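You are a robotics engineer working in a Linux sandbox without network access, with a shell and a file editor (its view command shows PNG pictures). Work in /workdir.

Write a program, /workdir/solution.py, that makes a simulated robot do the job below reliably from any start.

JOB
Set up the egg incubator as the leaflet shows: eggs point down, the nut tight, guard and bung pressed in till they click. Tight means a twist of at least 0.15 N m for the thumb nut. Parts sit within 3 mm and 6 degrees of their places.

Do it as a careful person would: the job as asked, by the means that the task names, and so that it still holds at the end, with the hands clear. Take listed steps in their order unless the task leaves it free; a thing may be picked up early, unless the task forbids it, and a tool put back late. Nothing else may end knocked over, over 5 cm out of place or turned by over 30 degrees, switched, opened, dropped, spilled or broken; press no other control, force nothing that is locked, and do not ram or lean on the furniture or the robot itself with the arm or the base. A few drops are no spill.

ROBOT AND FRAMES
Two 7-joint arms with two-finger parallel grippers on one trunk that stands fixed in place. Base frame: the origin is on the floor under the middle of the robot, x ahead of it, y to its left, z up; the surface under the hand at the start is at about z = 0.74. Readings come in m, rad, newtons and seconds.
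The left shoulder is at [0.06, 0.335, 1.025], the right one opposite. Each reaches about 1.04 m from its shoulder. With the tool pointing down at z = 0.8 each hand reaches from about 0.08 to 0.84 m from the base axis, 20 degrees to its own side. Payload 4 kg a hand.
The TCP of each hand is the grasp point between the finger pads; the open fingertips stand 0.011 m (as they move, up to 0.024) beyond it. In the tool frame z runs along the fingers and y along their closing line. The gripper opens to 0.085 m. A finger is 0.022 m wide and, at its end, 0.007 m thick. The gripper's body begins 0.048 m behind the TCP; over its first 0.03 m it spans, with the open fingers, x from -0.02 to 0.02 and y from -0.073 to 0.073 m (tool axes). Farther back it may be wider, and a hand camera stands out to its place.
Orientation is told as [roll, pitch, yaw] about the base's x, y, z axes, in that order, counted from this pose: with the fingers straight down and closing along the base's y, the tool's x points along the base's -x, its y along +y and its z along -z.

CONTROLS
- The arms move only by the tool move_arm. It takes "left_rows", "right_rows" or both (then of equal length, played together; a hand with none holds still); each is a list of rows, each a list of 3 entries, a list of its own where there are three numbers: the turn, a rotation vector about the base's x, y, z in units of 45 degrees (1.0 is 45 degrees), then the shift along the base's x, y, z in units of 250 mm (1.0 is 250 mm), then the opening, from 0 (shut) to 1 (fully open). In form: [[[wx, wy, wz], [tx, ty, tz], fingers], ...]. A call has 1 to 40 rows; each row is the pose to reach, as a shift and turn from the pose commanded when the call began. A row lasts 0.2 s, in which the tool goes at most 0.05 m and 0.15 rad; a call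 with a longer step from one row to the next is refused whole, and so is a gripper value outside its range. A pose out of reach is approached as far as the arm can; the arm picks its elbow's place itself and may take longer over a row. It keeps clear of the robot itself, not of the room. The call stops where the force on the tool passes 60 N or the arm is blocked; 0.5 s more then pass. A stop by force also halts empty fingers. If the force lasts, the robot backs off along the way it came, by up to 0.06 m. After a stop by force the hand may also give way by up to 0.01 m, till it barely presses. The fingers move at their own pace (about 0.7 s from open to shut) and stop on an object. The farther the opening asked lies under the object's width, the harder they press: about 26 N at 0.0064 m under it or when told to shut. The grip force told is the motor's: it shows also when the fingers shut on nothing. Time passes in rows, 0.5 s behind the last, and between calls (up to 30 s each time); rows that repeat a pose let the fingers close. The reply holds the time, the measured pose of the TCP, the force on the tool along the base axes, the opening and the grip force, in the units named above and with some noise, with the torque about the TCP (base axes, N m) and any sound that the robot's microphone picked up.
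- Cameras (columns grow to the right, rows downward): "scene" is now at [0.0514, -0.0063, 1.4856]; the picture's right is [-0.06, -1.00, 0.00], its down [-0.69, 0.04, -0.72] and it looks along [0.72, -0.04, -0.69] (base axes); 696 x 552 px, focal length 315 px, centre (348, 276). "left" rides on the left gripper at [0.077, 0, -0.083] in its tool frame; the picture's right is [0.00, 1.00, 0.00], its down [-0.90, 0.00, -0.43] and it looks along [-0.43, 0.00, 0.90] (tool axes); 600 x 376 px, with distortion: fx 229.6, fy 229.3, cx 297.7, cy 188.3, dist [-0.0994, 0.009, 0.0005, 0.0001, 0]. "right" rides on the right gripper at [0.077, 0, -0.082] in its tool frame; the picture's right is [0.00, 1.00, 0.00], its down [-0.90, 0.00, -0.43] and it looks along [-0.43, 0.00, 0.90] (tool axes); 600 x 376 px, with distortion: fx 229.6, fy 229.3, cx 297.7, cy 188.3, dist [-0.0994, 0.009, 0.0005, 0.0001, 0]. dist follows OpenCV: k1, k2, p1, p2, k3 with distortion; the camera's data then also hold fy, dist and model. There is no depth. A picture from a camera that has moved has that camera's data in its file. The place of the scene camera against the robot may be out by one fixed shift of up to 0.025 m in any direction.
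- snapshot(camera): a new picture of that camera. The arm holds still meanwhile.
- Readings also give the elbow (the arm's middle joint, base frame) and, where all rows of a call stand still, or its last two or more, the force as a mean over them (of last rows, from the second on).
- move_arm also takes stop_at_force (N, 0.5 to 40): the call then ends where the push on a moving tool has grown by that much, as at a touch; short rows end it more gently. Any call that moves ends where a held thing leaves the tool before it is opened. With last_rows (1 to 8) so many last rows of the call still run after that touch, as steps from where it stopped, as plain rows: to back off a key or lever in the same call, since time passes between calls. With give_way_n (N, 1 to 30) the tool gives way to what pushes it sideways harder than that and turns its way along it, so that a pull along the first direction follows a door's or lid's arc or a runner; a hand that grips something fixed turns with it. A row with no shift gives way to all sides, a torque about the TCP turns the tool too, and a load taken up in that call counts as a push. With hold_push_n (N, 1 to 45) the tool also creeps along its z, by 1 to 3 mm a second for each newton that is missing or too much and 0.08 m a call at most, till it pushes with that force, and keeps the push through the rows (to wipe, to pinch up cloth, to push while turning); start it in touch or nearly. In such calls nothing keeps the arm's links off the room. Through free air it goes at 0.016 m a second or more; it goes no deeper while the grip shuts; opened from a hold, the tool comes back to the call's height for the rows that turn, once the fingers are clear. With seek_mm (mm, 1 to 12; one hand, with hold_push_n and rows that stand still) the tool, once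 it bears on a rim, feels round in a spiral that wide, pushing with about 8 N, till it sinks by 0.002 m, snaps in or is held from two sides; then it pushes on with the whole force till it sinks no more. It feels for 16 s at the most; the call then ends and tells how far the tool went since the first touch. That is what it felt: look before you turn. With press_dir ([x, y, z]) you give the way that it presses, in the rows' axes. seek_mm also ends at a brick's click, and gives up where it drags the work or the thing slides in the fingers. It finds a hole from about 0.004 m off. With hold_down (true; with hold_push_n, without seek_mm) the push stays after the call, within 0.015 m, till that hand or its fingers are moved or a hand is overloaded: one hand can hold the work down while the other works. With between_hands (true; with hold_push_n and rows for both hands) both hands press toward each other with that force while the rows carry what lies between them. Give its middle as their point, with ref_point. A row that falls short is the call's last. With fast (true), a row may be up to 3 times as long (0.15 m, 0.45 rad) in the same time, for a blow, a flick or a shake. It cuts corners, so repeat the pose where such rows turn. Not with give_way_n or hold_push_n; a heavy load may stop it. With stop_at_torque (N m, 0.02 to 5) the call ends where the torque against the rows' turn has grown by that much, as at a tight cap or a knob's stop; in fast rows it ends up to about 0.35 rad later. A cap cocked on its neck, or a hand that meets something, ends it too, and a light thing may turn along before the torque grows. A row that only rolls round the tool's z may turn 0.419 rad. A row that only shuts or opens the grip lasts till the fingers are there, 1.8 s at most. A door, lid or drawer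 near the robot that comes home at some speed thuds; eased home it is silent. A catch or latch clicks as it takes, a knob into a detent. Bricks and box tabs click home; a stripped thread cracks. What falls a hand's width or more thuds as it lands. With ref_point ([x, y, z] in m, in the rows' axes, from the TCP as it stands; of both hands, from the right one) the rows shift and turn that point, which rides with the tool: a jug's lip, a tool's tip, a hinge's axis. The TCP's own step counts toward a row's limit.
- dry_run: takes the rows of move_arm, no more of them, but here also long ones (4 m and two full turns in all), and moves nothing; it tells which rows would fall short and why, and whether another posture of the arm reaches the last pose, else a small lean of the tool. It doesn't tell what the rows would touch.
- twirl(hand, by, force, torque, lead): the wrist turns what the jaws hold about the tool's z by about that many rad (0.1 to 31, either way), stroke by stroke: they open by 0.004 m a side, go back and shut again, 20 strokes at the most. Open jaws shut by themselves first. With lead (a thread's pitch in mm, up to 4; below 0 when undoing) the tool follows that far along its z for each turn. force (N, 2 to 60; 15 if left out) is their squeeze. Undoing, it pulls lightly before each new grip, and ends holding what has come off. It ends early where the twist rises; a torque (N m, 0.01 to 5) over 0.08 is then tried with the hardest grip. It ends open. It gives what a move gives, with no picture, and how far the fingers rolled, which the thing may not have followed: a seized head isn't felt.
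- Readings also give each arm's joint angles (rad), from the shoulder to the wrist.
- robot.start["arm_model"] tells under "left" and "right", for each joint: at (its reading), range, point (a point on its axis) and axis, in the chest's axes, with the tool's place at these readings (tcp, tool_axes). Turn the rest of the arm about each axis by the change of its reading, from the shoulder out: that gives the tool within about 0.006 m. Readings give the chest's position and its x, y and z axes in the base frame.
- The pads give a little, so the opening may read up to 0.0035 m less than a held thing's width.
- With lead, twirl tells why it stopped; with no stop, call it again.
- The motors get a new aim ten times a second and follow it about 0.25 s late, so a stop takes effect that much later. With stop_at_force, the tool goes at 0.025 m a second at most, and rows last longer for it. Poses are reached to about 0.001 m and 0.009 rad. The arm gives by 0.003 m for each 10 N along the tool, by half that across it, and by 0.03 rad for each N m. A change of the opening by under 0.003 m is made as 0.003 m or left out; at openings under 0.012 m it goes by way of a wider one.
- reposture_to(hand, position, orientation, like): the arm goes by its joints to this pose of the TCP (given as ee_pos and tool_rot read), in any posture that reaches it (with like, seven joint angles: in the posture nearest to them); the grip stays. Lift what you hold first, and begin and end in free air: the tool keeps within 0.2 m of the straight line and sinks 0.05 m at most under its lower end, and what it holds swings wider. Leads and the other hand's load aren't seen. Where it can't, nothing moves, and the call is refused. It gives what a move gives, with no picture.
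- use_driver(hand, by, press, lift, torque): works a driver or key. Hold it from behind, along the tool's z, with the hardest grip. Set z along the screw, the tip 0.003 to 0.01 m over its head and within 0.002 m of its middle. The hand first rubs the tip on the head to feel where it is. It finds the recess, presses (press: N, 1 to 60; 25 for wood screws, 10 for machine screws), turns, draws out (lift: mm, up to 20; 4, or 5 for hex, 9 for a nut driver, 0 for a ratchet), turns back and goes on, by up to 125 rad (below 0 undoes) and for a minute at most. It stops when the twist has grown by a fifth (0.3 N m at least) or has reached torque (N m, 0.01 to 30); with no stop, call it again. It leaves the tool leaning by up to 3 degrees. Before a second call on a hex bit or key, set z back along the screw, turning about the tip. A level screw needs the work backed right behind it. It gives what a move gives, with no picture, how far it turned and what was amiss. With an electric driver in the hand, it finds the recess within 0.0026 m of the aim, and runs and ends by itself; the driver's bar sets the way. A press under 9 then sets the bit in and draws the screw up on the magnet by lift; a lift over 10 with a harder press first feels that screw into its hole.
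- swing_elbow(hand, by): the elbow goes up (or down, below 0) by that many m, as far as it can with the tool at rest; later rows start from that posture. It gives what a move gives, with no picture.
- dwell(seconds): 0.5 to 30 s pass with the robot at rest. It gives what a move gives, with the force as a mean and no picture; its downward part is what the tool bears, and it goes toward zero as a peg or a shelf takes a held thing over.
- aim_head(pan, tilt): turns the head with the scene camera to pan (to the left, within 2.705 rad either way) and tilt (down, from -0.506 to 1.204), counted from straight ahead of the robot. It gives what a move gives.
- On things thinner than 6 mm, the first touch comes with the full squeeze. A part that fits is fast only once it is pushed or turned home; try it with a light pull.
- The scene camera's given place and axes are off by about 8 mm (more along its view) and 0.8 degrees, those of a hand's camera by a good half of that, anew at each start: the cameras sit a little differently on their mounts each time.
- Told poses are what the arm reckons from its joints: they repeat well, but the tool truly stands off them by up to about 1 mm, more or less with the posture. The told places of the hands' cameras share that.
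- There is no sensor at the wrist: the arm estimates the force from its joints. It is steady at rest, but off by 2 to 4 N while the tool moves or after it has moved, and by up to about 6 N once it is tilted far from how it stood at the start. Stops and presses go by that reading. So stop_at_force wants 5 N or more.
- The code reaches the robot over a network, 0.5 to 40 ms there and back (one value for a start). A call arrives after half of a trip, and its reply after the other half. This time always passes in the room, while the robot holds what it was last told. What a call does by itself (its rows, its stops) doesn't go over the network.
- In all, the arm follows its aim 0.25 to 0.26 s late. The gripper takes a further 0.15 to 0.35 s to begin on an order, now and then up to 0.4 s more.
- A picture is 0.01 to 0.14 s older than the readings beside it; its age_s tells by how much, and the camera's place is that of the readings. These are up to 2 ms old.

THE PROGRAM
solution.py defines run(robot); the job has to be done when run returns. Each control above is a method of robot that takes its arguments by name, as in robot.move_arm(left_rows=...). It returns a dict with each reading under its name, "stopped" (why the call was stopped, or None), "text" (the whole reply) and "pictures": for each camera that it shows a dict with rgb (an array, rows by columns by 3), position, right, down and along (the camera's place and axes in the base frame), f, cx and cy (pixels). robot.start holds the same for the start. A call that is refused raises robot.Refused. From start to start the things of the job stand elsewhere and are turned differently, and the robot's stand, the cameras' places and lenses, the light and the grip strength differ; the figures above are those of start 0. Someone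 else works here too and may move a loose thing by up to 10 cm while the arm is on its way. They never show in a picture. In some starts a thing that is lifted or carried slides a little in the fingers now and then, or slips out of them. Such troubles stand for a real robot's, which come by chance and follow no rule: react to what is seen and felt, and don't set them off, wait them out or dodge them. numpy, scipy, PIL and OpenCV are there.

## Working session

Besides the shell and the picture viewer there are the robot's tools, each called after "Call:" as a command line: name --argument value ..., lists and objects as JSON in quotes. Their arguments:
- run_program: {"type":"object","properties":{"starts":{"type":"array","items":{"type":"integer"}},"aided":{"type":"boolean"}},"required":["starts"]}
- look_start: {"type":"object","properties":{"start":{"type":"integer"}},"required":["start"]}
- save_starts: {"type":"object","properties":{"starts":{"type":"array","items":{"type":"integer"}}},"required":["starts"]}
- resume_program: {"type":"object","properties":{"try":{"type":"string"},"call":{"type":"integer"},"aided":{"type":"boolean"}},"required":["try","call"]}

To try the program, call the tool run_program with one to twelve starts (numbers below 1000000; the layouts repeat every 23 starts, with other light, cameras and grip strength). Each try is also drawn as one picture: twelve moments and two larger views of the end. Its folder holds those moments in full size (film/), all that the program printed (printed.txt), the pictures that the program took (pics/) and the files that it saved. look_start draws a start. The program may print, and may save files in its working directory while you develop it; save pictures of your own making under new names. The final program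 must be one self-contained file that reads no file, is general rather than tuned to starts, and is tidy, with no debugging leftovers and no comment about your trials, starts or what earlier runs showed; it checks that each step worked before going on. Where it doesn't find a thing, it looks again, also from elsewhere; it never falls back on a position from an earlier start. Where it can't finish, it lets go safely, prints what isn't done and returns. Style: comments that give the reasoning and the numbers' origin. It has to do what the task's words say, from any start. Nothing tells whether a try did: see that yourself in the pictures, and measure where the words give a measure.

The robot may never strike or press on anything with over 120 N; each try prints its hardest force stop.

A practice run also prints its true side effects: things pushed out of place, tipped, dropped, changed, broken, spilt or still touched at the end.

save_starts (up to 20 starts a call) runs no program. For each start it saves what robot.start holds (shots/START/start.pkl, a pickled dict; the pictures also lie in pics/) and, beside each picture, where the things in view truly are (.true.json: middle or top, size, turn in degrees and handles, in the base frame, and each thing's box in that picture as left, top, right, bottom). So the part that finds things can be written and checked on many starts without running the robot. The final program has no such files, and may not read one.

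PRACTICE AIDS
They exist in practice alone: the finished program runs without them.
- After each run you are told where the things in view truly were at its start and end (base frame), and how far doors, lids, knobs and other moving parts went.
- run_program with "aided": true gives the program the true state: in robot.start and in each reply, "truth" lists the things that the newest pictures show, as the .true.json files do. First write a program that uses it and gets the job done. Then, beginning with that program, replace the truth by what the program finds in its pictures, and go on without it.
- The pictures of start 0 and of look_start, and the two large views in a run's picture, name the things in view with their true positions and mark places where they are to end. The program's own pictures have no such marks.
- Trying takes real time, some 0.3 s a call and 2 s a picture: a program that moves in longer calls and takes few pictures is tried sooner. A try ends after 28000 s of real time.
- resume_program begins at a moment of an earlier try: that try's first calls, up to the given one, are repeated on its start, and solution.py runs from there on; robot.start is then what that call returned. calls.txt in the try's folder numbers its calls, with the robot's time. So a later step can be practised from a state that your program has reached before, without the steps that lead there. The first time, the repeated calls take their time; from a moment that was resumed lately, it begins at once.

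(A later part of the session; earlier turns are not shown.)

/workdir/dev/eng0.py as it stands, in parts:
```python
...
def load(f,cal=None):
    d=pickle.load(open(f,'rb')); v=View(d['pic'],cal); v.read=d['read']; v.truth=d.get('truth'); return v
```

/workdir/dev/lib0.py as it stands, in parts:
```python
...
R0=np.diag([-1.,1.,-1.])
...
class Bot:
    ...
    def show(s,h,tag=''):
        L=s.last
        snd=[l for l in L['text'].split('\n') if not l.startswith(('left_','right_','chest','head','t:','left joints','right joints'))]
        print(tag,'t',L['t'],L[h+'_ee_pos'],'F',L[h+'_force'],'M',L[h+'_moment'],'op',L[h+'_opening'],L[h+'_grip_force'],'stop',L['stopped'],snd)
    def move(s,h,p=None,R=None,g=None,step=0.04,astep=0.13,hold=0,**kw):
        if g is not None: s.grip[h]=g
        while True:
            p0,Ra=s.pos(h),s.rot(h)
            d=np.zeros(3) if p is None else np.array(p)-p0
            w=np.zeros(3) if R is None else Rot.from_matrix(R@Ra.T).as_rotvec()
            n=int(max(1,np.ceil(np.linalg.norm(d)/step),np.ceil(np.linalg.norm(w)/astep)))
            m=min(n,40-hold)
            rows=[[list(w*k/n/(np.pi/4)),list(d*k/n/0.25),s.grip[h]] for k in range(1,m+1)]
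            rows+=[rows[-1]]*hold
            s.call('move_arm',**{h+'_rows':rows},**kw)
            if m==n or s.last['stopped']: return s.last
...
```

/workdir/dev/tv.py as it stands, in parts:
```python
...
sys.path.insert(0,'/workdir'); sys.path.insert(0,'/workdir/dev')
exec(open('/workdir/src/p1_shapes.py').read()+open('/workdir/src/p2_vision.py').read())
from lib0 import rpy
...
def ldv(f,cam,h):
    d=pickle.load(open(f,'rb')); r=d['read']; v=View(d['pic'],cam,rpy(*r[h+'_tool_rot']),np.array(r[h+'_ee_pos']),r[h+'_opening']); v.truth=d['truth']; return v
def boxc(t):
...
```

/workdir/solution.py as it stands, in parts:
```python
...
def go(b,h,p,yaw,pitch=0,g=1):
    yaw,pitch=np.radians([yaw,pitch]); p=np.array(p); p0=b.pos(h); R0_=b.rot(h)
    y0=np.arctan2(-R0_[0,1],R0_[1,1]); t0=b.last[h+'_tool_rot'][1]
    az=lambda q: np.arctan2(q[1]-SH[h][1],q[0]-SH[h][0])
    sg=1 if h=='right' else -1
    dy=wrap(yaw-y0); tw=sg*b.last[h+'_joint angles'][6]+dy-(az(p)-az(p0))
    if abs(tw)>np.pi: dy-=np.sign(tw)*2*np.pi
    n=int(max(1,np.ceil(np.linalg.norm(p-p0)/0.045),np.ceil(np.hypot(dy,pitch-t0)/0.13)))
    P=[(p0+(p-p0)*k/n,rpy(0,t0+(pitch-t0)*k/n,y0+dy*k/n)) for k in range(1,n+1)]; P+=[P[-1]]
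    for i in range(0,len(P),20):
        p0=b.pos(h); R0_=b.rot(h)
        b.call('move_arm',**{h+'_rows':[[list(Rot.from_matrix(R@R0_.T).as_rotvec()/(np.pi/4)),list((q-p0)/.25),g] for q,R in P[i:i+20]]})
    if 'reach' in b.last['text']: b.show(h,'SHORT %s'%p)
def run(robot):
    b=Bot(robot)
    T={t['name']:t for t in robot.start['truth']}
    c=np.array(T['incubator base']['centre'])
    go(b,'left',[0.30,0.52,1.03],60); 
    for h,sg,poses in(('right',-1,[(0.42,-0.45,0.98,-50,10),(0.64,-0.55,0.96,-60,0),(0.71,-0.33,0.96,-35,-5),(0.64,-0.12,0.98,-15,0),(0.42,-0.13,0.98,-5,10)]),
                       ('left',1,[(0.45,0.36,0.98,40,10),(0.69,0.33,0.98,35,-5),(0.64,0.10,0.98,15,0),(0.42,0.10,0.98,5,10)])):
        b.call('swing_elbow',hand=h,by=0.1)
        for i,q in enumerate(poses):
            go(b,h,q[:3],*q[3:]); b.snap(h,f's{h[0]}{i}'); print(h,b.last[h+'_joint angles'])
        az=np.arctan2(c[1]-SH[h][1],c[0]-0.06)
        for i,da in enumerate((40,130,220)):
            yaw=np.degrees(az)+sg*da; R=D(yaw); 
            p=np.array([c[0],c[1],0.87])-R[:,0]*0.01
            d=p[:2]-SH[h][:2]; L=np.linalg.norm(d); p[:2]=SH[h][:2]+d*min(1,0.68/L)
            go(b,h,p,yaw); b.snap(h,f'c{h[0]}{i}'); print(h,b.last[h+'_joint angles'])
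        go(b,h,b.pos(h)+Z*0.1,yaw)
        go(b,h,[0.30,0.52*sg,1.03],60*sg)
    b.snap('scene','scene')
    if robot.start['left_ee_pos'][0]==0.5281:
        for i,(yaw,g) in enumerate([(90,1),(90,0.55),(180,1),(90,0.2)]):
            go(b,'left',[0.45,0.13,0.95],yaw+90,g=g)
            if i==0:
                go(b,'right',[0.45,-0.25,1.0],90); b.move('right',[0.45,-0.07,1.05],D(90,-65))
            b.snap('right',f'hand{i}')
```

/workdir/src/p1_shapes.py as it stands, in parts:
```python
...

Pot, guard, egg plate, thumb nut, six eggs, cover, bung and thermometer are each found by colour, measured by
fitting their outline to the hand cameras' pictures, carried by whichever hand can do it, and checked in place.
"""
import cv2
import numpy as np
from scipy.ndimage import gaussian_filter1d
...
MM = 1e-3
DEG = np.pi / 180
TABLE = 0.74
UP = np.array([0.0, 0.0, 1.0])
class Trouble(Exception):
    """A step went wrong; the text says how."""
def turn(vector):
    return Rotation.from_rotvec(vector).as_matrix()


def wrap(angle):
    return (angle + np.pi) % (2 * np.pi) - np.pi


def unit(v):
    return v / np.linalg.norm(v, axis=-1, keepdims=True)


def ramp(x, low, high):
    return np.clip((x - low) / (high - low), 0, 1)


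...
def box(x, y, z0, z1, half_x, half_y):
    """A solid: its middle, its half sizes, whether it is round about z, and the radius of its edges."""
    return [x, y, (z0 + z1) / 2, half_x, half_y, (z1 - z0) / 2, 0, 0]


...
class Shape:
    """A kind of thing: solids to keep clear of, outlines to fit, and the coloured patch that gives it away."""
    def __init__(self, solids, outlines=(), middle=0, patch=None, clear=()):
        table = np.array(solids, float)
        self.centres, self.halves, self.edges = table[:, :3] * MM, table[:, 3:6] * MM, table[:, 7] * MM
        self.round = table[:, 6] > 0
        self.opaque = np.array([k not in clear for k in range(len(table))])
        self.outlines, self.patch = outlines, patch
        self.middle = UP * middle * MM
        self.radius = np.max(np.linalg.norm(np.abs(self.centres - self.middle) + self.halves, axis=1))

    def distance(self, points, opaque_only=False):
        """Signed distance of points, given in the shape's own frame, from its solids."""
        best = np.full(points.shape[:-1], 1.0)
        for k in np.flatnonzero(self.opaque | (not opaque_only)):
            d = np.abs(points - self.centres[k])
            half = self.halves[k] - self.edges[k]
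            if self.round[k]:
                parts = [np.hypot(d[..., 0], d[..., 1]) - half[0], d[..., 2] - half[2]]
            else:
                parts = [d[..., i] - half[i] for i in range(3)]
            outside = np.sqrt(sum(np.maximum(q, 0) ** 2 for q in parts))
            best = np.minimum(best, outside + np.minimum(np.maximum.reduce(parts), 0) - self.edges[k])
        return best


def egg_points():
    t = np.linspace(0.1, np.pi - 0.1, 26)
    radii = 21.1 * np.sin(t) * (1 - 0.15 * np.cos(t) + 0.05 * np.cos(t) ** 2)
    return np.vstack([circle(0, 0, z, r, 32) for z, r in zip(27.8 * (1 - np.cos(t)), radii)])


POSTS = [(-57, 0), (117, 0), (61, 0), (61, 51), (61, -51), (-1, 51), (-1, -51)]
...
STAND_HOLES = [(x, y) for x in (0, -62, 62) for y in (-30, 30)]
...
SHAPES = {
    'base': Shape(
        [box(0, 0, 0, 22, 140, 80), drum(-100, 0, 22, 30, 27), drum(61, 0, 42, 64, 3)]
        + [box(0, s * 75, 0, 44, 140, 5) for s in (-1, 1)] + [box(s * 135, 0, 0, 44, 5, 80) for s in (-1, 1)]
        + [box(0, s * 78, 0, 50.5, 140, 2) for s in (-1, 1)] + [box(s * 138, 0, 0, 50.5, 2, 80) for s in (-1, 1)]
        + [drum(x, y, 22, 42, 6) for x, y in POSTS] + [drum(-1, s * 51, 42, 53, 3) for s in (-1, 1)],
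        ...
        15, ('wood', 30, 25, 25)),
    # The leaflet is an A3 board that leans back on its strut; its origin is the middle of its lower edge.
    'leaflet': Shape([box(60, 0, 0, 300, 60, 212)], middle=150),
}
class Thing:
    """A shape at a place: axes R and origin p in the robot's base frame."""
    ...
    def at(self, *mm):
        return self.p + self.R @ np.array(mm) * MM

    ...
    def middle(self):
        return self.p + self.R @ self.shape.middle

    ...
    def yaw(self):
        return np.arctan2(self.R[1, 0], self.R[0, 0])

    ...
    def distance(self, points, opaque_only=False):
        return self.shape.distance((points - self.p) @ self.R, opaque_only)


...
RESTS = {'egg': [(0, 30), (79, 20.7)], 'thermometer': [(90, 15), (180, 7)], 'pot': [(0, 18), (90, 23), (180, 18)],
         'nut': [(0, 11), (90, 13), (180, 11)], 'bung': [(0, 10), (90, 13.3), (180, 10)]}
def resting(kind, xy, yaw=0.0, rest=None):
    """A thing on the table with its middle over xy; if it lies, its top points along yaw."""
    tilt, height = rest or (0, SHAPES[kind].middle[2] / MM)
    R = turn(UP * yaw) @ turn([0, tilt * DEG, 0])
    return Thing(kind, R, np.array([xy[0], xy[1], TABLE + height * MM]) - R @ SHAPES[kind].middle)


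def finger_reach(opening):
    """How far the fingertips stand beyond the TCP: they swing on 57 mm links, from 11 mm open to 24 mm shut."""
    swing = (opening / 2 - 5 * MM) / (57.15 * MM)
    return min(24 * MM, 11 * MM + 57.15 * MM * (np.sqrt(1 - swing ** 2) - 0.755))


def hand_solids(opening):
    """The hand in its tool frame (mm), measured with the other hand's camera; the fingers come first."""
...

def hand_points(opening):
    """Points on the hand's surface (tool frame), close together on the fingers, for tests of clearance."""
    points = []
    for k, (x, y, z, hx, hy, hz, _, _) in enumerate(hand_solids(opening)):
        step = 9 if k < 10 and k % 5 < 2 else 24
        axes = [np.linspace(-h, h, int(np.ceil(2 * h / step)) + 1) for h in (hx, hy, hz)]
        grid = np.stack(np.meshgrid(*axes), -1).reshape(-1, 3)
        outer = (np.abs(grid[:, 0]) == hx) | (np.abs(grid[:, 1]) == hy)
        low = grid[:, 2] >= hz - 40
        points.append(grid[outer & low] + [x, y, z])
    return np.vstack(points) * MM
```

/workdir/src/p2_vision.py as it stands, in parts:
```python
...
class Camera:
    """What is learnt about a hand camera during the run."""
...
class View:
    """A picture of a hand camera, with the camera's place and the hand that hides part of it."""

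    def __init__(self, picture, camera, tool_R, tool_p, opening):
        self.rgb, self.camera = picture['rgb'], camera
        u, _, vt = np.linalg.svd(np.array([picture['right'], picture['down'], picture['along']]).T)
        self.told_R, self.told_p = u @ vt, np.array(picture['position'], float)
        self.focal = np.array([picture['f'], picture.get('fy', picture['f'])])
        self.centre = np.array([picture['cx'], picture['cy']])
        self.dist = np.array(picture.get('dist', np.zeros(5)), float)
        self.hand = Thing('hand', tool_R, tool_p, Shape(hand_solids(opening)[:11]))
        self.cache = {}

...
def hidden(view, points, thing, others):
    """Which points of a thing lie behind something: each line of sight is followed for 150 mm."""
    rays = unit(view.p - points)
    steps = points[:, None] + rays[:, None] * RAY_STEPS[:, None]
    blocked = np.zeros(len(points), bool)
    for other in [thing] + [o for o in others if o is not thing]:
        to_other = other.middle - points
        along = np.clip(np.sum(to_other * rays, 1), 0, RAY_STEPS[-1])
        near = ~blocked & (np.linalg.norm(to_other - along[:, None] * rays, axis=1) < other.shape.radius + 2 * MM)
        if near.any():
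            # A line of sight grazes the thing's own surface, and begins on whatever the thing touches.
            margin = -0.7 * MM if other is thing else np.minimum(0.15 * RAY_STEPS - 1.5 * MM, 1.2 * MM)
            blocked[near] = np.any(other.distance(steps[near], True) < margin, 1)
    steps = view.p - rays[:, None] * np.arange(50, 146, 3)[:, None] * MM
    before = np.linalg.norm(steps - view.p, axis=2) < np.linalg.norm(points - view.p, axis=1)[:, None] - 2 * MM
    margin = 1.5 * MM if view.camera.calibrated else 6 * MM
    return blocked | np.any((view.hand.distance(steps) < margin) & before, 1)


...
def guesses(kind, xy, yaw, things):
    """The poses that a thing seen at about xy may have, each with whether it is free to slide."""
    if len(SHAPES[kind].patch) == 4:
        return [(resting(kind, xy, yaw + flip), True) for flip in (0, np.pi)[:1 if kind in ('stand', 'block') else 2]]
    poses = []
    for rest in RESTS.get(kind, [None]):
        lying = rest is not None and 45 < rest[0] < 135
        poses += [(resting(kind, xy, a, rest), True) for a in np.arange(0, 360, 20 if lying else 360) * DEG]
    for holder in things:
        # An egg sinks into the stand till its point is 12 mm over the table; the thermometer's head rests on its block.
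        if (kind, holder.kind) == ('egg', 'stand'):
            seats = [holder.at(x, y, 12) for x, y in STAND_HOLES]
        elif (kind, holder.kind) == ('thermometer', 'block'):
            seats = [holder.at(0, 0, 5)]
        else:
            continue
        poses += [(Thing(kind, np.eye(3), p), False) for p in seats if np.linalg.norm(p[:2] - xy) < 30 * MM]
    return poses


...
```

View /workdir/pics/m2.png

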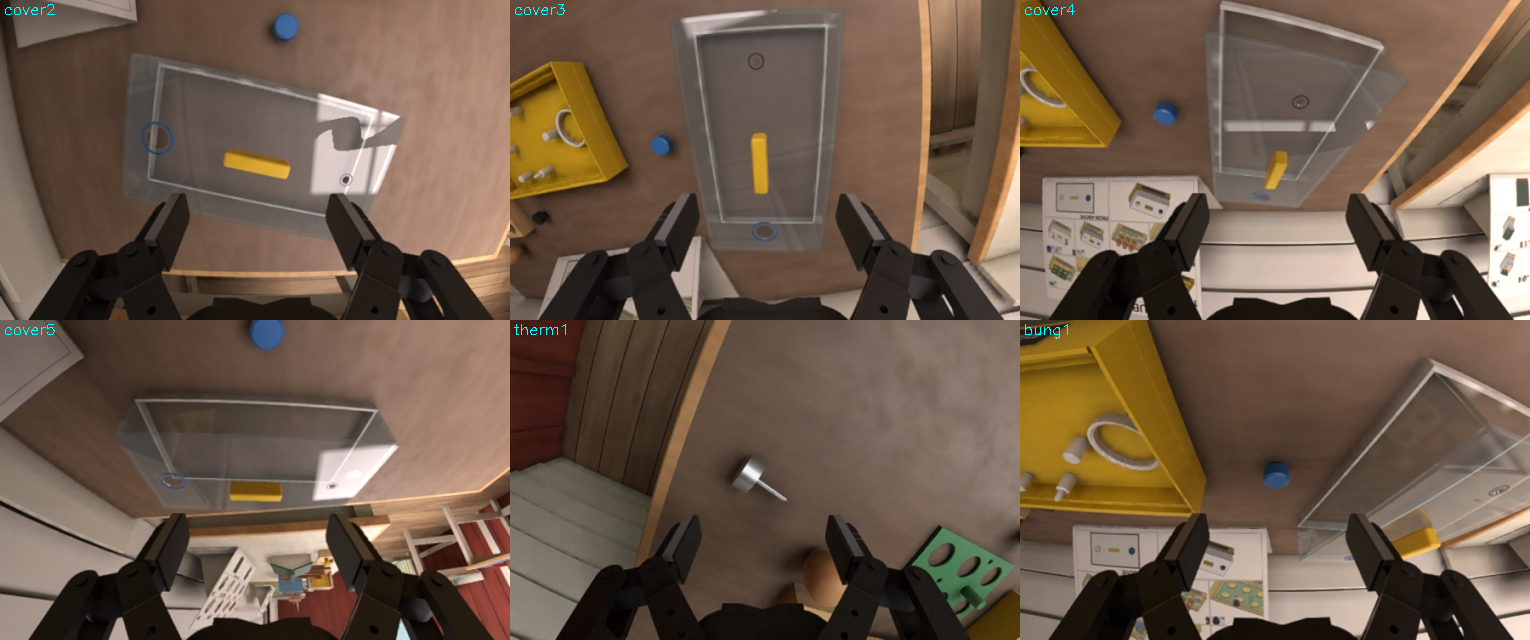

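```bash
cd /workdir && python3 - <<'EOF'
import re
s=open('src/p1_shapes.py').read()
s=s.replace('''        self.radius = np.max(np.linalg.norm(np.abs(self.centres - self.middle) + self.halves, axis=1))
''','''        self.radius = np.max(np.linalg.norm(np.abs(self.centres - self.middle) + self.halves, axis=1))
        self.low, self.high = (self.centres - self.halves).min(0), (self.centres + self.halves).max(0)
''')
s=s.replace('''def egg_points():''','''def skin(centre, half, step):
    """Points on the faces of a box, at most `step` apart."""
    axes = [np.linspace(-h, h, int(np.ceil(2 * h / step)) + 1) for h in half]
    grid = np.stack(np.meshgrid(*axes), -1).reshape(-1, 3)
    return centre + grid[np.any(np.abs(grid) == half, 1)]


def egg_points():''')
s=s.replace('''    def distance(self, points, opaque_only=False):
        return self.shape.distance((points - self.p) @ self.R, opaque_only)
''','''    def distance(self, points, opaque_only=False):
        return self.shape.distance((points - self.p) @ self.R, opaque_only)

    def gap(self, points, far=40 * MM):
        """As distance, but quick for many points, since it doesn't tell how much more than `far` it is."""
        gaps = np.full(points.shape[:-1], far)
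        near = np.sum((points - self.middle) ** 2, -1) < (self.shape.radius + far) ** 2
        local = (points[near] - self.p) @ self.R
        boxed = np.all((local > self.shape.low - far) & (local < self.shape.high + far), 1)
        near[near] = boxed
        gaps[near] = np.minimum(self.shape.distance(local[boxed]), far)
        return gaps

    def moved(self, R, p):
        """This thing in an outer frame, in which its present frame has axes R and origin p."""
        return Thing(self.kind, R @ self.R, p + R @ self.p, self.shape)

    def seen_from(self, R, p):
        """This thing in the frame with axes R and origin p."""
        return self.moved(R.T, -R.T @ p)
''')
a=s.index('def hand_points')
s=s[:a]+'''def hand_points(opening):
    """Points on the hand's surface (tool frame) for tests of clearance: close together on the fingers' ends,
    and 4 mm outside the rest, which is less well known and swings farther."""
    points = []
    for k, solid in enumerate(np.array(hand_solids(opening), float)):
        centre, half = solid[:3], solid[3:6]
        grid = skin(centre, half, 8) if k < 10 and k % 5 < 2 else skin(centre, half + 4 * (k % 5 == 4 or k > 9), 26)
        points.append(grid[grid[:, 2] > centre[2] + half[2] - 45])
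    return np.vstack(points) * MM
'''
s=s.replace("Shape([box(60, 0, 0, 300, 60, 212)], middle=150)","Shape([box(55, 0, 0, 300, 65, 222)], middle=150)")
s=s.replace("its origin is the middle of its lower edge.","its origin is the middle of its lower edge.\n    # It is found less exactly than the parts, so it is given 10 mm more all round.")
open('src/p1_shapes.py','w').write(s)
EOF
cat > src/p3_arm.py <<'EOF'


# ---------------------------------------------------------------------------------------------------------------
# Moving
# ---------------------------------------------------------------------------------------------------------------

DOWN = np.diag([-1.0, 1.0, -1.0])                       # the tool's axes at roll = pitch = yaw = 0
UPPER_ARM, FOREARM, WRIST = 0.4208, 0.3143, 0.3095      # between the joints of arm_model, and on to the TCP
FULL_OPENING = 85 * MM
ROW_SHIFT, ROW_TURN = 0.042, 0.13                       # a little under what one row may take
HOVER = 70 * MM                                         # from this high the camera's axis meets the grasp point


def tool_axes(angles):
    return Rotation.from_euler('xyz', angles).as_matrix() @ DOWN


def tool_angles(R):
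    return Rotation.from_matrix(R @ DOWN).as_euler('xyz')


def rotation_between(R0, R1):
    return Rotation.from_matrix(R1 @ R0.T).as_rotvec()


def dot(a, b):
    return np.sum(a * b, -1)


def barrier(x, easy, limit):
    """A cost that is 0 up to `easy`, grows to 1 at `limit` and is infinite beyond."""
    return np.where((x - limit) * (limit - easy) > 0, np.inf, ramp(x, easy, limit) ** 2)


def crowding(R, p, points, things):
    """The cost of the hand's points being near things, at each of the poses (R, p); infinite at a touch."""
    world = points @ R.transpose(0, 2, 1) + p[:, None]
    cost = np.where(world[..., 2].min(1) < TABLE + 2.5 * MM, np.inf, 0.0)
    for thing in things:
        near = np.isfinite(cost) & (np.linalg.norm(p - thing.middle, axis=1) < thing.shape.radius + 0.2)
        if near.any():
            gap = thing.gap(world[near], 25 * MM).min(1)
            cost[near] += np.where(gap < 1.5 * MM, np.inf, 5 * (np.exp(-gap / (5 * MM)) - np.exp(-5)))
    return cost


class Arm:
    """One arm with its gripper and camera. R and p are the tool's pose as last told."""

    def __init__(self, robot, side):
        self.robot, self.side, self.camera = robot, side, Camera()
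        self.outward = 1 if side == 'left' else -1
        start = robot.start
        self.shoulder = start['chest position'] + np.dot(start['arm_model'][side]['point'][1], start['chest axes'])
        self.read(start)
        self.asked = min(self.opening, FULL_OPENING)
        self.load = None        # the thing in the fingers, in the tool's frame
        self.parked = False

    def read(self, reply):
        self.reply, self.stopped = reply, reply['stopped']
        self.R, self.p = tool_axes(reply[self.side + '_tool_rot']), np.array(reply[self.side + '_ee_pos'])
        self.opening, self.squeeze = reply[self.side + '_opening'], reply[self.side + '_grip_force']
        self.joints = reply[self.side + '_joint angles']

    def call(self, control, **arguments):
        self.parked = False
        try:
            self.read(getattr(self.robot, control)(**arguments))
        except self.robot.Refused as refusal:
            raise Trouble(f'the {self.side} arm refused to move ({refusal})')

    @property
    def held(self):
        return self.load.moved(self.R, self.p)

    def look(self):
        picture = self.robot.snapshot(camera=self.side)['pictures'][self.side]
        return View(picture, self.camera, self.R, self.p, self.opening, self.load and self.held)

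    def posture(self, R, p):
        """For tool poses, with the elbow at its highest: how far the wrist is from the shoulder, and the joints."""
        y, z = R[..., 1], R[..., 2]
        wrist = p - WRIST * z - self.shoulder
        span = np.linalg.norm(wrist, axis=-1)
        heading = np.arctan2(wrist[..., 1], wrist[..., 0])
        elbow = np.arccos(np.clip((span ** 2 - UPPER_ARM ** 2 - FOREARM ** 2) / (2 * UPPER_ARM * FOREARM), -1, 1))
        rise = np.arcsin(wrist[..., 2] / span) + np.arctan2(FOREARM * np.sin(elbow), UPPER_ARM + FOREARM * np.cos(elbow))
        level = np.stack([np.cos(heading), np.sin(heading), 0 * heading], -1)
        forearm = level * np.cos(rise - elbow)[..., None] + UP * np.sin(rise - elbow)[..., None]
        hinge, across = np.cross(forearm, z), np.cross(UP, level)
        roll = np.arctan2(dot(np.cross(across, hinge), forearm), dot(across, hinge))
        bend = np.arccos(np.clip(dot(forearm, z), -1, 1))
        twist = np.arctan2(dot(np.cross(hinge, y), z), -dot(hinge, y))
        return span, heading, np.pi / 2 - rise, elbow, roll, bend, twist

    def strain(self, R, p):
        """The cost of holding the tool at these poses; the limits leave room for the elbow to be elsewhere."""
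        span, heading, _, _, roll, bend, twist = self.posture(R, p)
        return (3 * barrier(span, 0.68, 0.728) + barrier(span, 0.42, 0.3)
                + 2 * barrier(-self.outward * heading, 35 * DEG, 62 * DEG)      # across the trunk
                + 2 * barrier(bend, 1.75, 1.96) + 2 * barrier(bend * np.cos(roll), 0.7, 0.25)
                + 2 * barrier(np.abs(twist), 1.9, 2.7))

    def effort(self, R, p, points, things):
        """The cost of working at these poses, coming from straight above."""
        cost = self.strain(R, p) / 2 + self.strain(R, p + HOVER * UP) / 2
        # An upright tool sees best, and level jaws don't press a thing into what it stands on.
        cost += 3 * barrier(np.arccos(np.clip(-R[:, 2, 2], -1, 1)), 0, 56 * DEG)
        cost += 3 * barrier(np.abs(R[:, 2, 1]), 0, np.sin(32 * DEG))
        possible = np.isfinite(cost)
        cost[possible] += crowding(R[possible], p[possible], points, things)
        return cost

    def follow(self, poses, **options):
        """Plays poses that are one row apart; tells whether the tool came to the last."""
        # A row's turn counts from where its call began and must stay under half a turn, hence 20 rows a call.
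        for first in range(0, len(poses), 20):
            part = poses[first:first + 20]
            rows = [[(rotation_between(self.R, R) / (45 * DEG)).tolist(), ((p - self.p) / 0.25).tolist(),
                     self.asked / FULL_OPENING] for R, p in part]
            self.call('move_arm', **{self.side + '_rows': rows}, **options)
            R, p = part[-1]
            if self.stopped or np.linalg.norm(p - self.p) > 6 * MM or np.linalg.norm(rotation_between(self.R, R)) > 0.02:
                return False
        return True

    def move(self, R, p, step=20 * MM, **options):
        """Goes straight to a pose, `step` in each row."""
        shift, rotation = p - self.p, rotation_between(self.R, R)
        count = int(max(np.linalg.norm(shift) / step, np.linalg.norm(rotation) / (step * ROW_TURN / ROW_SHIFT))) + 1
        shares = np.r_[np.arange(1, count + 1) / count, 1]
        return self.follow([(turn(rotation * s) @ self.R, self.p + shift * s) for s in shares], **options)

    def settle(self, R, p, within=0.3 * MM):
        """One move leaves up to 1 mm, which a second and third take away."""
        for _ in range(4):
            if np.linalg.norm((p - self.p) * [1, 1, 0.3]) < within and np.linalg.norm(rotation_between(self.R, R)) < 0.006:
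                return
            self.move(R, p, 10 * MM)

    def rise(self, by=HOVER):
        """Goes straight up, and draws in toward the shoulder if the arm is too short for that."""
        p = self.p + by * UP
        inward = unit((self.shoulder - p) * [1, 1, 0])
        while by > 0 and self.posture(self.R, p)[0] > 0.732:
            p = p + 2 * MM * inward
        return self.move(self.R, p, 15 * MM)

    def set_opening(self, opening):
        self.asked = float(np.clip(opening, 0, FULL_OPENING))
        self.follow([(self.R, self.p)])

    def route(self, R, p, things):
        """The cheapest of some ways to a pose: up, across while turning, and down, drawn in as far as is needed."""
        start, change = tool_angles(self.R), tool_angles(R) - tool_angles(self.R)
        # The last joint can't pass half a turn either way, which decides the way round for the yaw.
        (_, heading, *_), (_, new_heading, *_, twist) = self.posture(self.R, self.p), self.posture(R, p)
        expected = twist + self.outward * self.joints[6] + new_heading - heading
        change[2] = expected + wrap(change[2] - expected)
        points = np.vstack([hand_points(self.opening), hand_points(self.asked)])[::2]
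        if self.load:
            shape = self.load.shape
            points = np.vstack([points] + [skin(c, h, 15 * MM) @ self.load.R.T + self.load.p
                                           for c, h in zip(shape.centres, shape.halves)])
        ends, best = np.array([self.p, p]), (np.inf, None)
        inward = unit((self.shoulder - ends) * [1, 1, 0])
        for detour, lift, draw in sorted((lift + draw / 2, lift, draw) for lift in (0, 0.02, 0.04, 0.07, 0.1, 0.14, 0.2)
                                         for draw in (0, 0.03, 0.07, 0.12, 0.2)):
            if 20 * detour >= best[0]:
                break
            corner = ends + inward * np.minimum(draw, np.linalg.norm(self.shoulder - ends, axis=1) - 0.35)[:, None].clip(0)
            corner[:, 2] = np.maximum(ends[:, 2], ends[:, 2].min() + lift)
            angles, places, crossing = [], [], []
            for a, b, s0, s1 in ((self.p, corner[0], 0, 0), (corner[0], corner[1], 0, 1), (corner[1], p, 1, 1)):
                count = max(np.linalg.norm(b - a) / ROW_SHIFT, np.abs(change).sum() * (s1 - s0) / ROW_TURN)
                if count > 0.02:
                    # Each leg's last pose comes twice, so that the arm doesn't cut the corner.
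                    s = np.r_[np.arange(1, int(count) + 2) / (int(count) + 1), 1][:, None]
                    angles.append(start + change * (s0 + (s1 - s0) * s)), places.append(a + (b - a) * s)
                    crossing += [s1 > s0] * len(s)
            if not places:
                return [(R, p)]
            axes, places = tool_axes(np.vstack(angles)), np.vstack(places)
            span, *_, roll, bend, _ = self.posture(axes, places)
            world = points @ axes.transpose(0, 2, 1) + places[:, None]
            gap = np.min([thing.gap(world).min(1) for thing in things] + [world[..., 2].min(1) - TABLE], 0)
            # Something may have been moved unseen, so the way across passes over the tallest loose thing, an egg.
            low = world[crossing][..., 2].min(initial=2) - TABLE
            cost = (20 * detour + 40 * np.exp(-gap.min() / (8 * MM)) + 8 * np.exp(-gap / (10 * MM)).sum()
                    + 8 * ramp(low, 80 * MM, 50 * MM) + 10 * ramp(span, 0.715, 0.74).max() ** 2 + 50 * (span > 0.735).sum()
                    + 10 * ramp(bend, 1.85, 2.05).max() ** 2 + 10 * ramp(bend * np.cos(roll), 0.5, 0.1).max() ** 2)
            if gap.min() > 2 * MM and cost < best[0]:
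                best = cost, list(zip(axes, places))
        if best[1] is None:
            raise Trouble(f'there is no free way for the {self.side} hand')
        return best[1]

    def travel(self, R, p, things):
        """Goes to a pose over the things. The controller lets the elbow drift; if that leaves the tool short,
        the arm takes a fresh posture high up and near the shoulder, and goes again."""
        for retry in range(3):
            if self.follow(self.route(R, p, things)) or self.lost_load():
                return
            if retry == 0:
                self.call('swing_elbow', hand=self.side, by=0.1)
                continue
            clear = np.r_[self.shoulder[:2] + 0.42 * unit((self.p - self.shoulder)[:2]), 1.04]
            self.follow(self.route(self.R, clear, things))
            angles = tool_angles(R)
            _, heading, upper, elbow, roll, bend, twist = self.posture(R, clear)
            like = [-self.outward * heading, upper, 0, elbow, self.outward * roll, bend, -self.outward * twist]
            self.call('reposture_to', hand=self.side, position=clear.tolist(), orientation=angles.tolist(),
                      like=[float(q) for q in like])
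        raise Trouble(f'the {self.side} arm did not reach {np.round(p, 2)}')

    def lost_load(self):
        """Empty fingers go on to the opening asked, where the motor's force ends unless they are shut."""
        return self.load is not None and (self.squeeze < 4 or self.opening < self.width - 4.5 * MM)

    def park(self, things):
        if not self.parked:
            self.travel(tool_axes([0, 0, self.outward * 60 * DEG]), np.array([0.30, self.outward * 0.52, 1.03]), things)
            self.parked = True


# ---------------------------------------------------------------------------------------------------------------
# Choosing how to take and set down a thing
# ---------------------------------------------------------------------------------------------------------------

# Where a kind is gripped (mm): the place on its axis, its width there, how far past it the fingertips should reach.
GRIPS = {'pot': [((0, 0, 26), 46, 12)], 'guard': [((0, 0, 19), 14, 7)], 'plate': [((-31, 0, 22), 16, 12)],
         'nut': [((0, 0, 15), 26, 6)], 'egg': [((0, 0, 31.5), 42.6, 9)], 'cover': [((0, 0, 80), 12, 8)],
         'bung': [((0, 0, 14), 26.6, 5)], 'thermometer': [((0, 0, 39.7), 30, 5), ((0, 0, 14), 3.2, 6)]}
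SPINS = np.arange(0, 360, 15) * DEG
ROOM = 12 * MM, 7 * MM      # how much wider than a thing the fingers open to take it, and to let it go


def is_round(kind):
    return kind not in ('plate', 'cover')


class Holds:
    """All the ways to hold a kind of thing, as tool poses in its frame, indexed by [way, spin about its axis].

    The jaws always close across the thing's axis, so that the tool can lean as it likes without tilting the thing.
    """

    def __init__(self, kind):
        spins = np.array([0, np.pi]) if kind == 'cover' else SPINS
        ways = [(np.array(centre) * MM, width * MM, depth * share * MM, share, pitch)
                for centre, width, depth in GRIPS[kind] for share in (1, 0.65, 0.35)
                for pitch in np.arange(-180, 180, 7.5) * DEG]
        self.centre, self.width, depth, share, self.pitch = map(np.array, zip(*ways))
        angles = np.stack(np.broadcast_arrays(0, self.pitch[:, None], spins), -1)
        self.R = tool_axes(angles.reshape(-1, 3)).reshape(len(ways), len(spins), 3, 3)
        beyond = depth - np.array([finger_reach(width) for width in self.width])
        self.p = self.centre[:, None] + self.R[..., 2] * beyond[:, None, None]
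        self.cost = np.repeat(3 * (1 - share) ** 2 + (self.width < 6 * MM), len(spins)).reshape(len(ways), -1)
        for way, width in enumerate(self.width):
            # The hand must be clear of the rest of the thing; for a round thing one spin tells for all.
            some = slice(1) if is_round(kind) else slice(None)
            world = open_hand(width, ROOM[1]) @ self.R[way, some].transpose(0, 2, 1) + self.p[way, some, None]
            self.cost[way] += np.where(SHAPES[kind].distance(world).min(1) < 1.5 * MM, np.inf, 0)

    def efforts(self, arms, thing, others, room):
        """The cost of each hold on the thing where it is, indexed by [arm, way, spin]."""
        R, p = thing.R @ self.R, thing.p + self.p @ thing.R.T
        cost = np.full((len(arms),) + self.cost.shape, np.inf)
        for width in np.unique(self.width):
            chosen = np.isfinite(self.cost) & (self.width == width)[:, None] & (R[..., 2, 2] < -0.5)
            for k, arm in enumerate(arms):
                cost[k][chosen] = arm.effort(R[chosen], p[chosen], open_hand(width, room), others)
        return cost


@functools.lru_cache(None)
def open_hand(width, room):
    """The hand's points around a thing; the fingertips are taken as far out as they come when they close."""
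    return hand_points(width + room) + UP * (finger_reach(width) - finger_reach(width + room))


holds_of = functools.lru_cache(None)(Holds)


class Plan:
    """The best hand and hold to bring a thing to a goal, given the efforts at both ends."""

    def __init__(self, arms, thing, goal, taking, setting):
        holds = holds_of(thing.kind)
        total = taking + holds.cost + (setting.min(2, keepdims=True) if is_round(thing.kind) else setting)
        total += np.array([0.3 * arm.parked for arm in arms])[:, None, None]
        k, way, spin = np.unravel_index(np.argmin(total), total.shape)
        self.thing, self.goal, self.arm, self.cost = thing, goal, arms[k], total[k, way, spin]
        self.R, self.p, self.width, self.centre = holds.R[way, spin], holds.p[way, spin], holds.width[way], holds.centre[way]
        self.pitch = holds.pitch[way]

    def tool(self):
        return self.thing.R @ self.R, self.thing.p + self.thing.R @ self.p


def free_spots(thing, others, near, count):
    """Roomy places on the table, well within both arms' reach, from `near` outward."""
    grid = np.mgrid[0.32:0.63:0.02, -0.5:0.36:0.02, TABLE + 0.015:TABLE + 1].reshape(3, -1).T
    room = np.min([other.distance(grid) for other in others], 0) - thing.shape.radius
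    merit = np.where(room > 15 * MM, np.minimum(room, 0.09) - 0.12 * np.linalg.norm(grid - near, axis=1), -np.inf)
    spots = []
    while len(spots) < count and np.isfinite(merit.max()):
        spots.append(grid[np.argmax(merit), :2])
        merit[np.linalg.norm(grid[:, :2] - spots[-1], axis=1) < 0.15] = -np.inf
    return spots


def resting_places(thing, others, near):
    """Poses in which the thing can be put down for a fresh grip."""
    places = []
    for xy in free_spots(thing, others, near, 3):
        for rest in RESTS.get(thing.kind, [(0, thing.shape.middle[2] / MM)]):
            # An egg isn't stood on its point on the bare table, and nothing is turned upside down.
            if rest[0] < 135 and (thing.kind, rest[0]) != ('egg', 0):
                turnable = rest[0] > 45 or not is_round(thing.kind)
                places += [resting(thing.kind, xy, yaw, rest) for yaw in (SPINS[::3] if turnable else [0])]
    return places + [seat for seat in holder_seats(thing.kind, others)
                     if all(o.kind != thing.kind or o.distance(seat.middle) > 15 * MM for o in others)]


def plan_move(arms, parts, goals, things):
    """The best next move toward getting one of the parts into one of the goals (the first is preferred).

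    Where no single hold serves at both ends, the move ends at a resting place from which the next one can.
    """
    holds = holds_of(parts[0].kind)

    def efforts(thing, part, room):
        return holds.efforts(arms, thing, [t for t in things if t is not part], room)

    @functools.lru_cache(None)
    def setting(k, inside):
        # A part that is in the incubator already, but badly, isn't in its own way.
        cost = efforts(goals[k].released(), inside, ROOM[1]) + goals[k].reluctance
        if goals[k].kind == 'thermometer':
            cost += 1.5 * ramp(holds.pitch, 5 * DEG, 30 * DEG)[:, None]     # the head would hide the stem
        return cost

    def onward(part, taking):
        inside = part if any(np.linalg.norm(part.p - goal.p) < 0.15 for goal in goals) else None
        best = None
        for k, goal in enumerate(goals):
            plan = Plan(arms, part, goal, taking, setting(k, inside))
            best = plan if best is None or plan.cost < best.cost else best
            if best.cost < 5:
                break
        return best

    for room in ROOM:
        takings = [efforts(part, part, room) for part in parts]
        plans = [onward(part, taking) for part, taking in zip(parts, takings)]
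        for k, part in enumerate(parts):
            # An awkward direct move is weighed against two easy ones, but not while another part goes easily.
            if plans[k].cost > 12 and (part.tilt > 0.5 or min(plan.cost for plan in plans) > 12):
                for place in resting_places(part, [t for t in things if t is not part], (part.p + goals[0].p) / 2):
                    there = efforts(place, part, ROOM[0])
                    plan = Plan(arms, part, place, takings[k], there)
                    if plan.cost + 4 < plans[k].cost:
                        # If no move leads on from there either, it still helps that the part is more upright.
                        plan.cost += 4 + min(onward(part, there).cost, 40 if place.tilt < part.tilt - 0.7 else np.inf)
                        plans[k] = min(plans[k], plan, key=lambda p: p.cost)
        # Lying parts go first: the tool has to lean to set them upright, which takes room.
        best = min(plans, key=lambda plan: plan.cost - 20 * (plan.thing.tilt > 0.5))
        if np.isfinite(best.cost):
            best.room = room
            return best
    raise Trouble(f'neither hand can take the {parts[0].kind} where it is')
EOF
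python3 - <<'EOF'
s=open('/workdir/src/p1_shapes.py').read()
s=s.replace('import cv2\n','import functools\n\nimport cv2\n',1)
s=s.replace('''def finger_reach(opening):''','''def holder_seats(kind, things):
    """Eggs may sit in the stand, sunk till their points are 12 mm over the table, the thermometer in its block."""
    seats = {('egg', 'stand'): [(x, y, 12) for x, y in STAND_HOLES], ('thermometer', 'block'): [(0, 0, 4)]}
    return [Thing(kind, np.eye(3), holder.at(*seat)) for holder in things for seat in seats.get((kind, holder.kind), [])]


def finger_reach(opening):''')
open('/workdir/src/p1_shapes.py','w').write(s)
s=open('/workdir/src/p2_vision.py').read()
a=s.index('    for holder in things:\n        # An egg sinks'); b=s.index('    return poses\n',a)
s=s[:a]+"    return poses + [(seat, False) for seat in holder_seats(kind, things) if np.linalg.norm(seat.p[:2] - xy) < 30 * MM]\n"+s[b+len('    return poses\n'):]
s=s.replace("def __init__(self, picture, camera, tool_R, tool_p, opening):\n        self.rgb, self.camera = picture['rgb'], camera","def __init__(self, picture, camera, tool_R, tool_p, opening, held=None):\n        self.rgb, self.camera, self.held = picture['rgb'], camera, held")
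s=s.replace("for other in [thing] + [o for o in others if o is not thing]:","for other in [thing] + [o for o in [*others, view.held] if o and o is not thing]:")
open('/workdir/src/p2_vision.py','w').write(s)
EOF
cat runs/007_start0/printed.txt | cut -c1-400 | tail -20; cat runs/008_start15/printed.txt | cut -c1-200
```

```text
(0, 0, -0.005) [-0.5 -0.3  0.4] [0.017, -0.016, 2.813] [-1.2, -1.0, -0.3]
(0.001, 0, 0) [-0.4 -0.3  1.2] [0.015, -0.014, 2.811] [-0.3, 0.2, 0.4]
(0, 0.001, 0) [-0.3 -0.3  1.1] [0.015, -0.014, 2.813] [0.5, 0.6, 0.4]
(-0.001, 0, 0) [-0.2  0.   1.1] [0.015, -0.014, 2.813] [-0.2, -0.1, 1.1]
(0, -0.0005, 0) [-0.2  0.5  0.9] [0.015, -0.014, 2.813] [-0.2, -0.2, 1.1]
(0, 0, -0.003) [-0.2 -0.1  0.8] [0.017, -0.014, 2.811] [-0.8, 0.0, 1.2]
(0, 0, 0.03) [-0.3  0.3  1.1] [0.015, -0.014, 2.811] [-1.5, 1.3, 0.8]
(0.03, 0, 0) [-0.1  0.   0.9] [0.017, -0.016, 2.811] [-0.4, -0.7, 1.5]
(0, 0, 0) [-0.3  0.1  0.9] [0.015, -0.014, 2.811] [-0.7, -0.5, 1.6]
(0, 0, -0.02) [-0.2  0.1  0.6] [0.017, -0.014, 2.813] [-1.3, -0.1, 2.5]
(0, 0, -0.005) [-0.4  0.   0.9] [0.017, -0.014, 2.813] [-1.7, -0.4, 1.9]
swing t 299.9 [0.6267, -0.0165, 0.8794] F [-1.7, -0.3, 2.1] M [-0.05, -0.23, -0.13] op 0.0424 0.0 stop None ['right hand out of reach, approached as far as the arm can: row 1']
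[0.539, 0.974, 0.103, 0.827, -0.086, 1.365, -0.791] [0.362, -0.1551, 1.2611]
swing t 300.8 [0.6267, -0.0165, 0.8794] F [-1.7, -0.5, 2.0] M [-0.04, -0.24, -0.13] op 0.0424 0.1 stop None ['right hand out of reach, approached as far as the arm can: row 1']
[0.539, 0.974, 0.103, 0.827, -0.086, 1.365, -0.791] [0.362, -0.1551, 1.2611]
swing t 305.2 [0.6266, -0.0168, 0.8789] F [-2.2, 0.4, 0.6] M [-0.05, -0.45, -0.08] op 0.0424 0.1 stop None []
[0.859, 1.47, 2.063, 0.855, -1.817, 2.025, -0.36] [0.345, -0.0219, 1.0621]
rep t 313.4 [0.4504, -0.25, 0.9207] F [-2.6, -0.7, 1.2] M [0.02, -0.68, -0.14] op 0.0424 0.0 stop None []
[-0.269, 0.435, -0.642, 1.845, 0.314, 0.958, 0.628] [0.2259, -0.383, 1.408] [0.003, 0.003, -2.002]
{'stopped': None, 'text': 'right hand would fall short: row 1 (row 1: joint 4 at its end (1 is at the shoulder); short by 0.188 m and 0.0 rad; no clear posture reaches the last pose from here)', 'right hand would fall short': 'row 1 (row 1: joint 4 at its end (1 is at the shoulder); short by 0.188 m and 0.0 rad; no clear posture reaches the last pose from here)', 'truth': [{'name': 'incubator base
right [-0.504, 0.351, -0.148, 1.67, -0.04, 1.274, 2.641]
right [-0.377, 0.831, -0.042, 0.866, 0.035, 1.45, 2.442]
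right [-0.014, 0.853, -0.094, 0.826, 0.124, 1.398, 2.466]
right [0.264, 0.815, -0.215, 0.85, 0.155, 1.485, 2.456]
right [0.215, 0.438, -0.337, 1.56, 0.047, 1.309, 2.508]
right [0.347, 1.068, -0.187, 0.674, 0.159, 1.407, 2.403]
right [0.436, 1.012, 0.113, 0.777, -0.101, 1.36, 0.941]
right [0.553, 1.018, 0.391, 0.801, -0.335, 1.37, -0.548]
left [-0.836, 0.607, -1.11, 1.618, 0.408, 1.358, 2.112]
left [-0.278, 0.913, -0.867, 0.88, 0.716, 1.518, 2.176]
left [0.094, 0.969, -0.939, 0.789, 0.735, 1.627, 2.173]
left [-0.148, 0.717, -1.159, 1.496, 0.496, 1.433, 2.026]
left [0.351, 1.175, -0.864, 0.648, 0.782, 1.52, 2.19]
left [0.391, 1.134, -0.644, 0.642, 0.578, 1.478, 0.682]
left [0.463, 1.087, -0.41, 0.675, 0.368, 1.424, -0.841]
```

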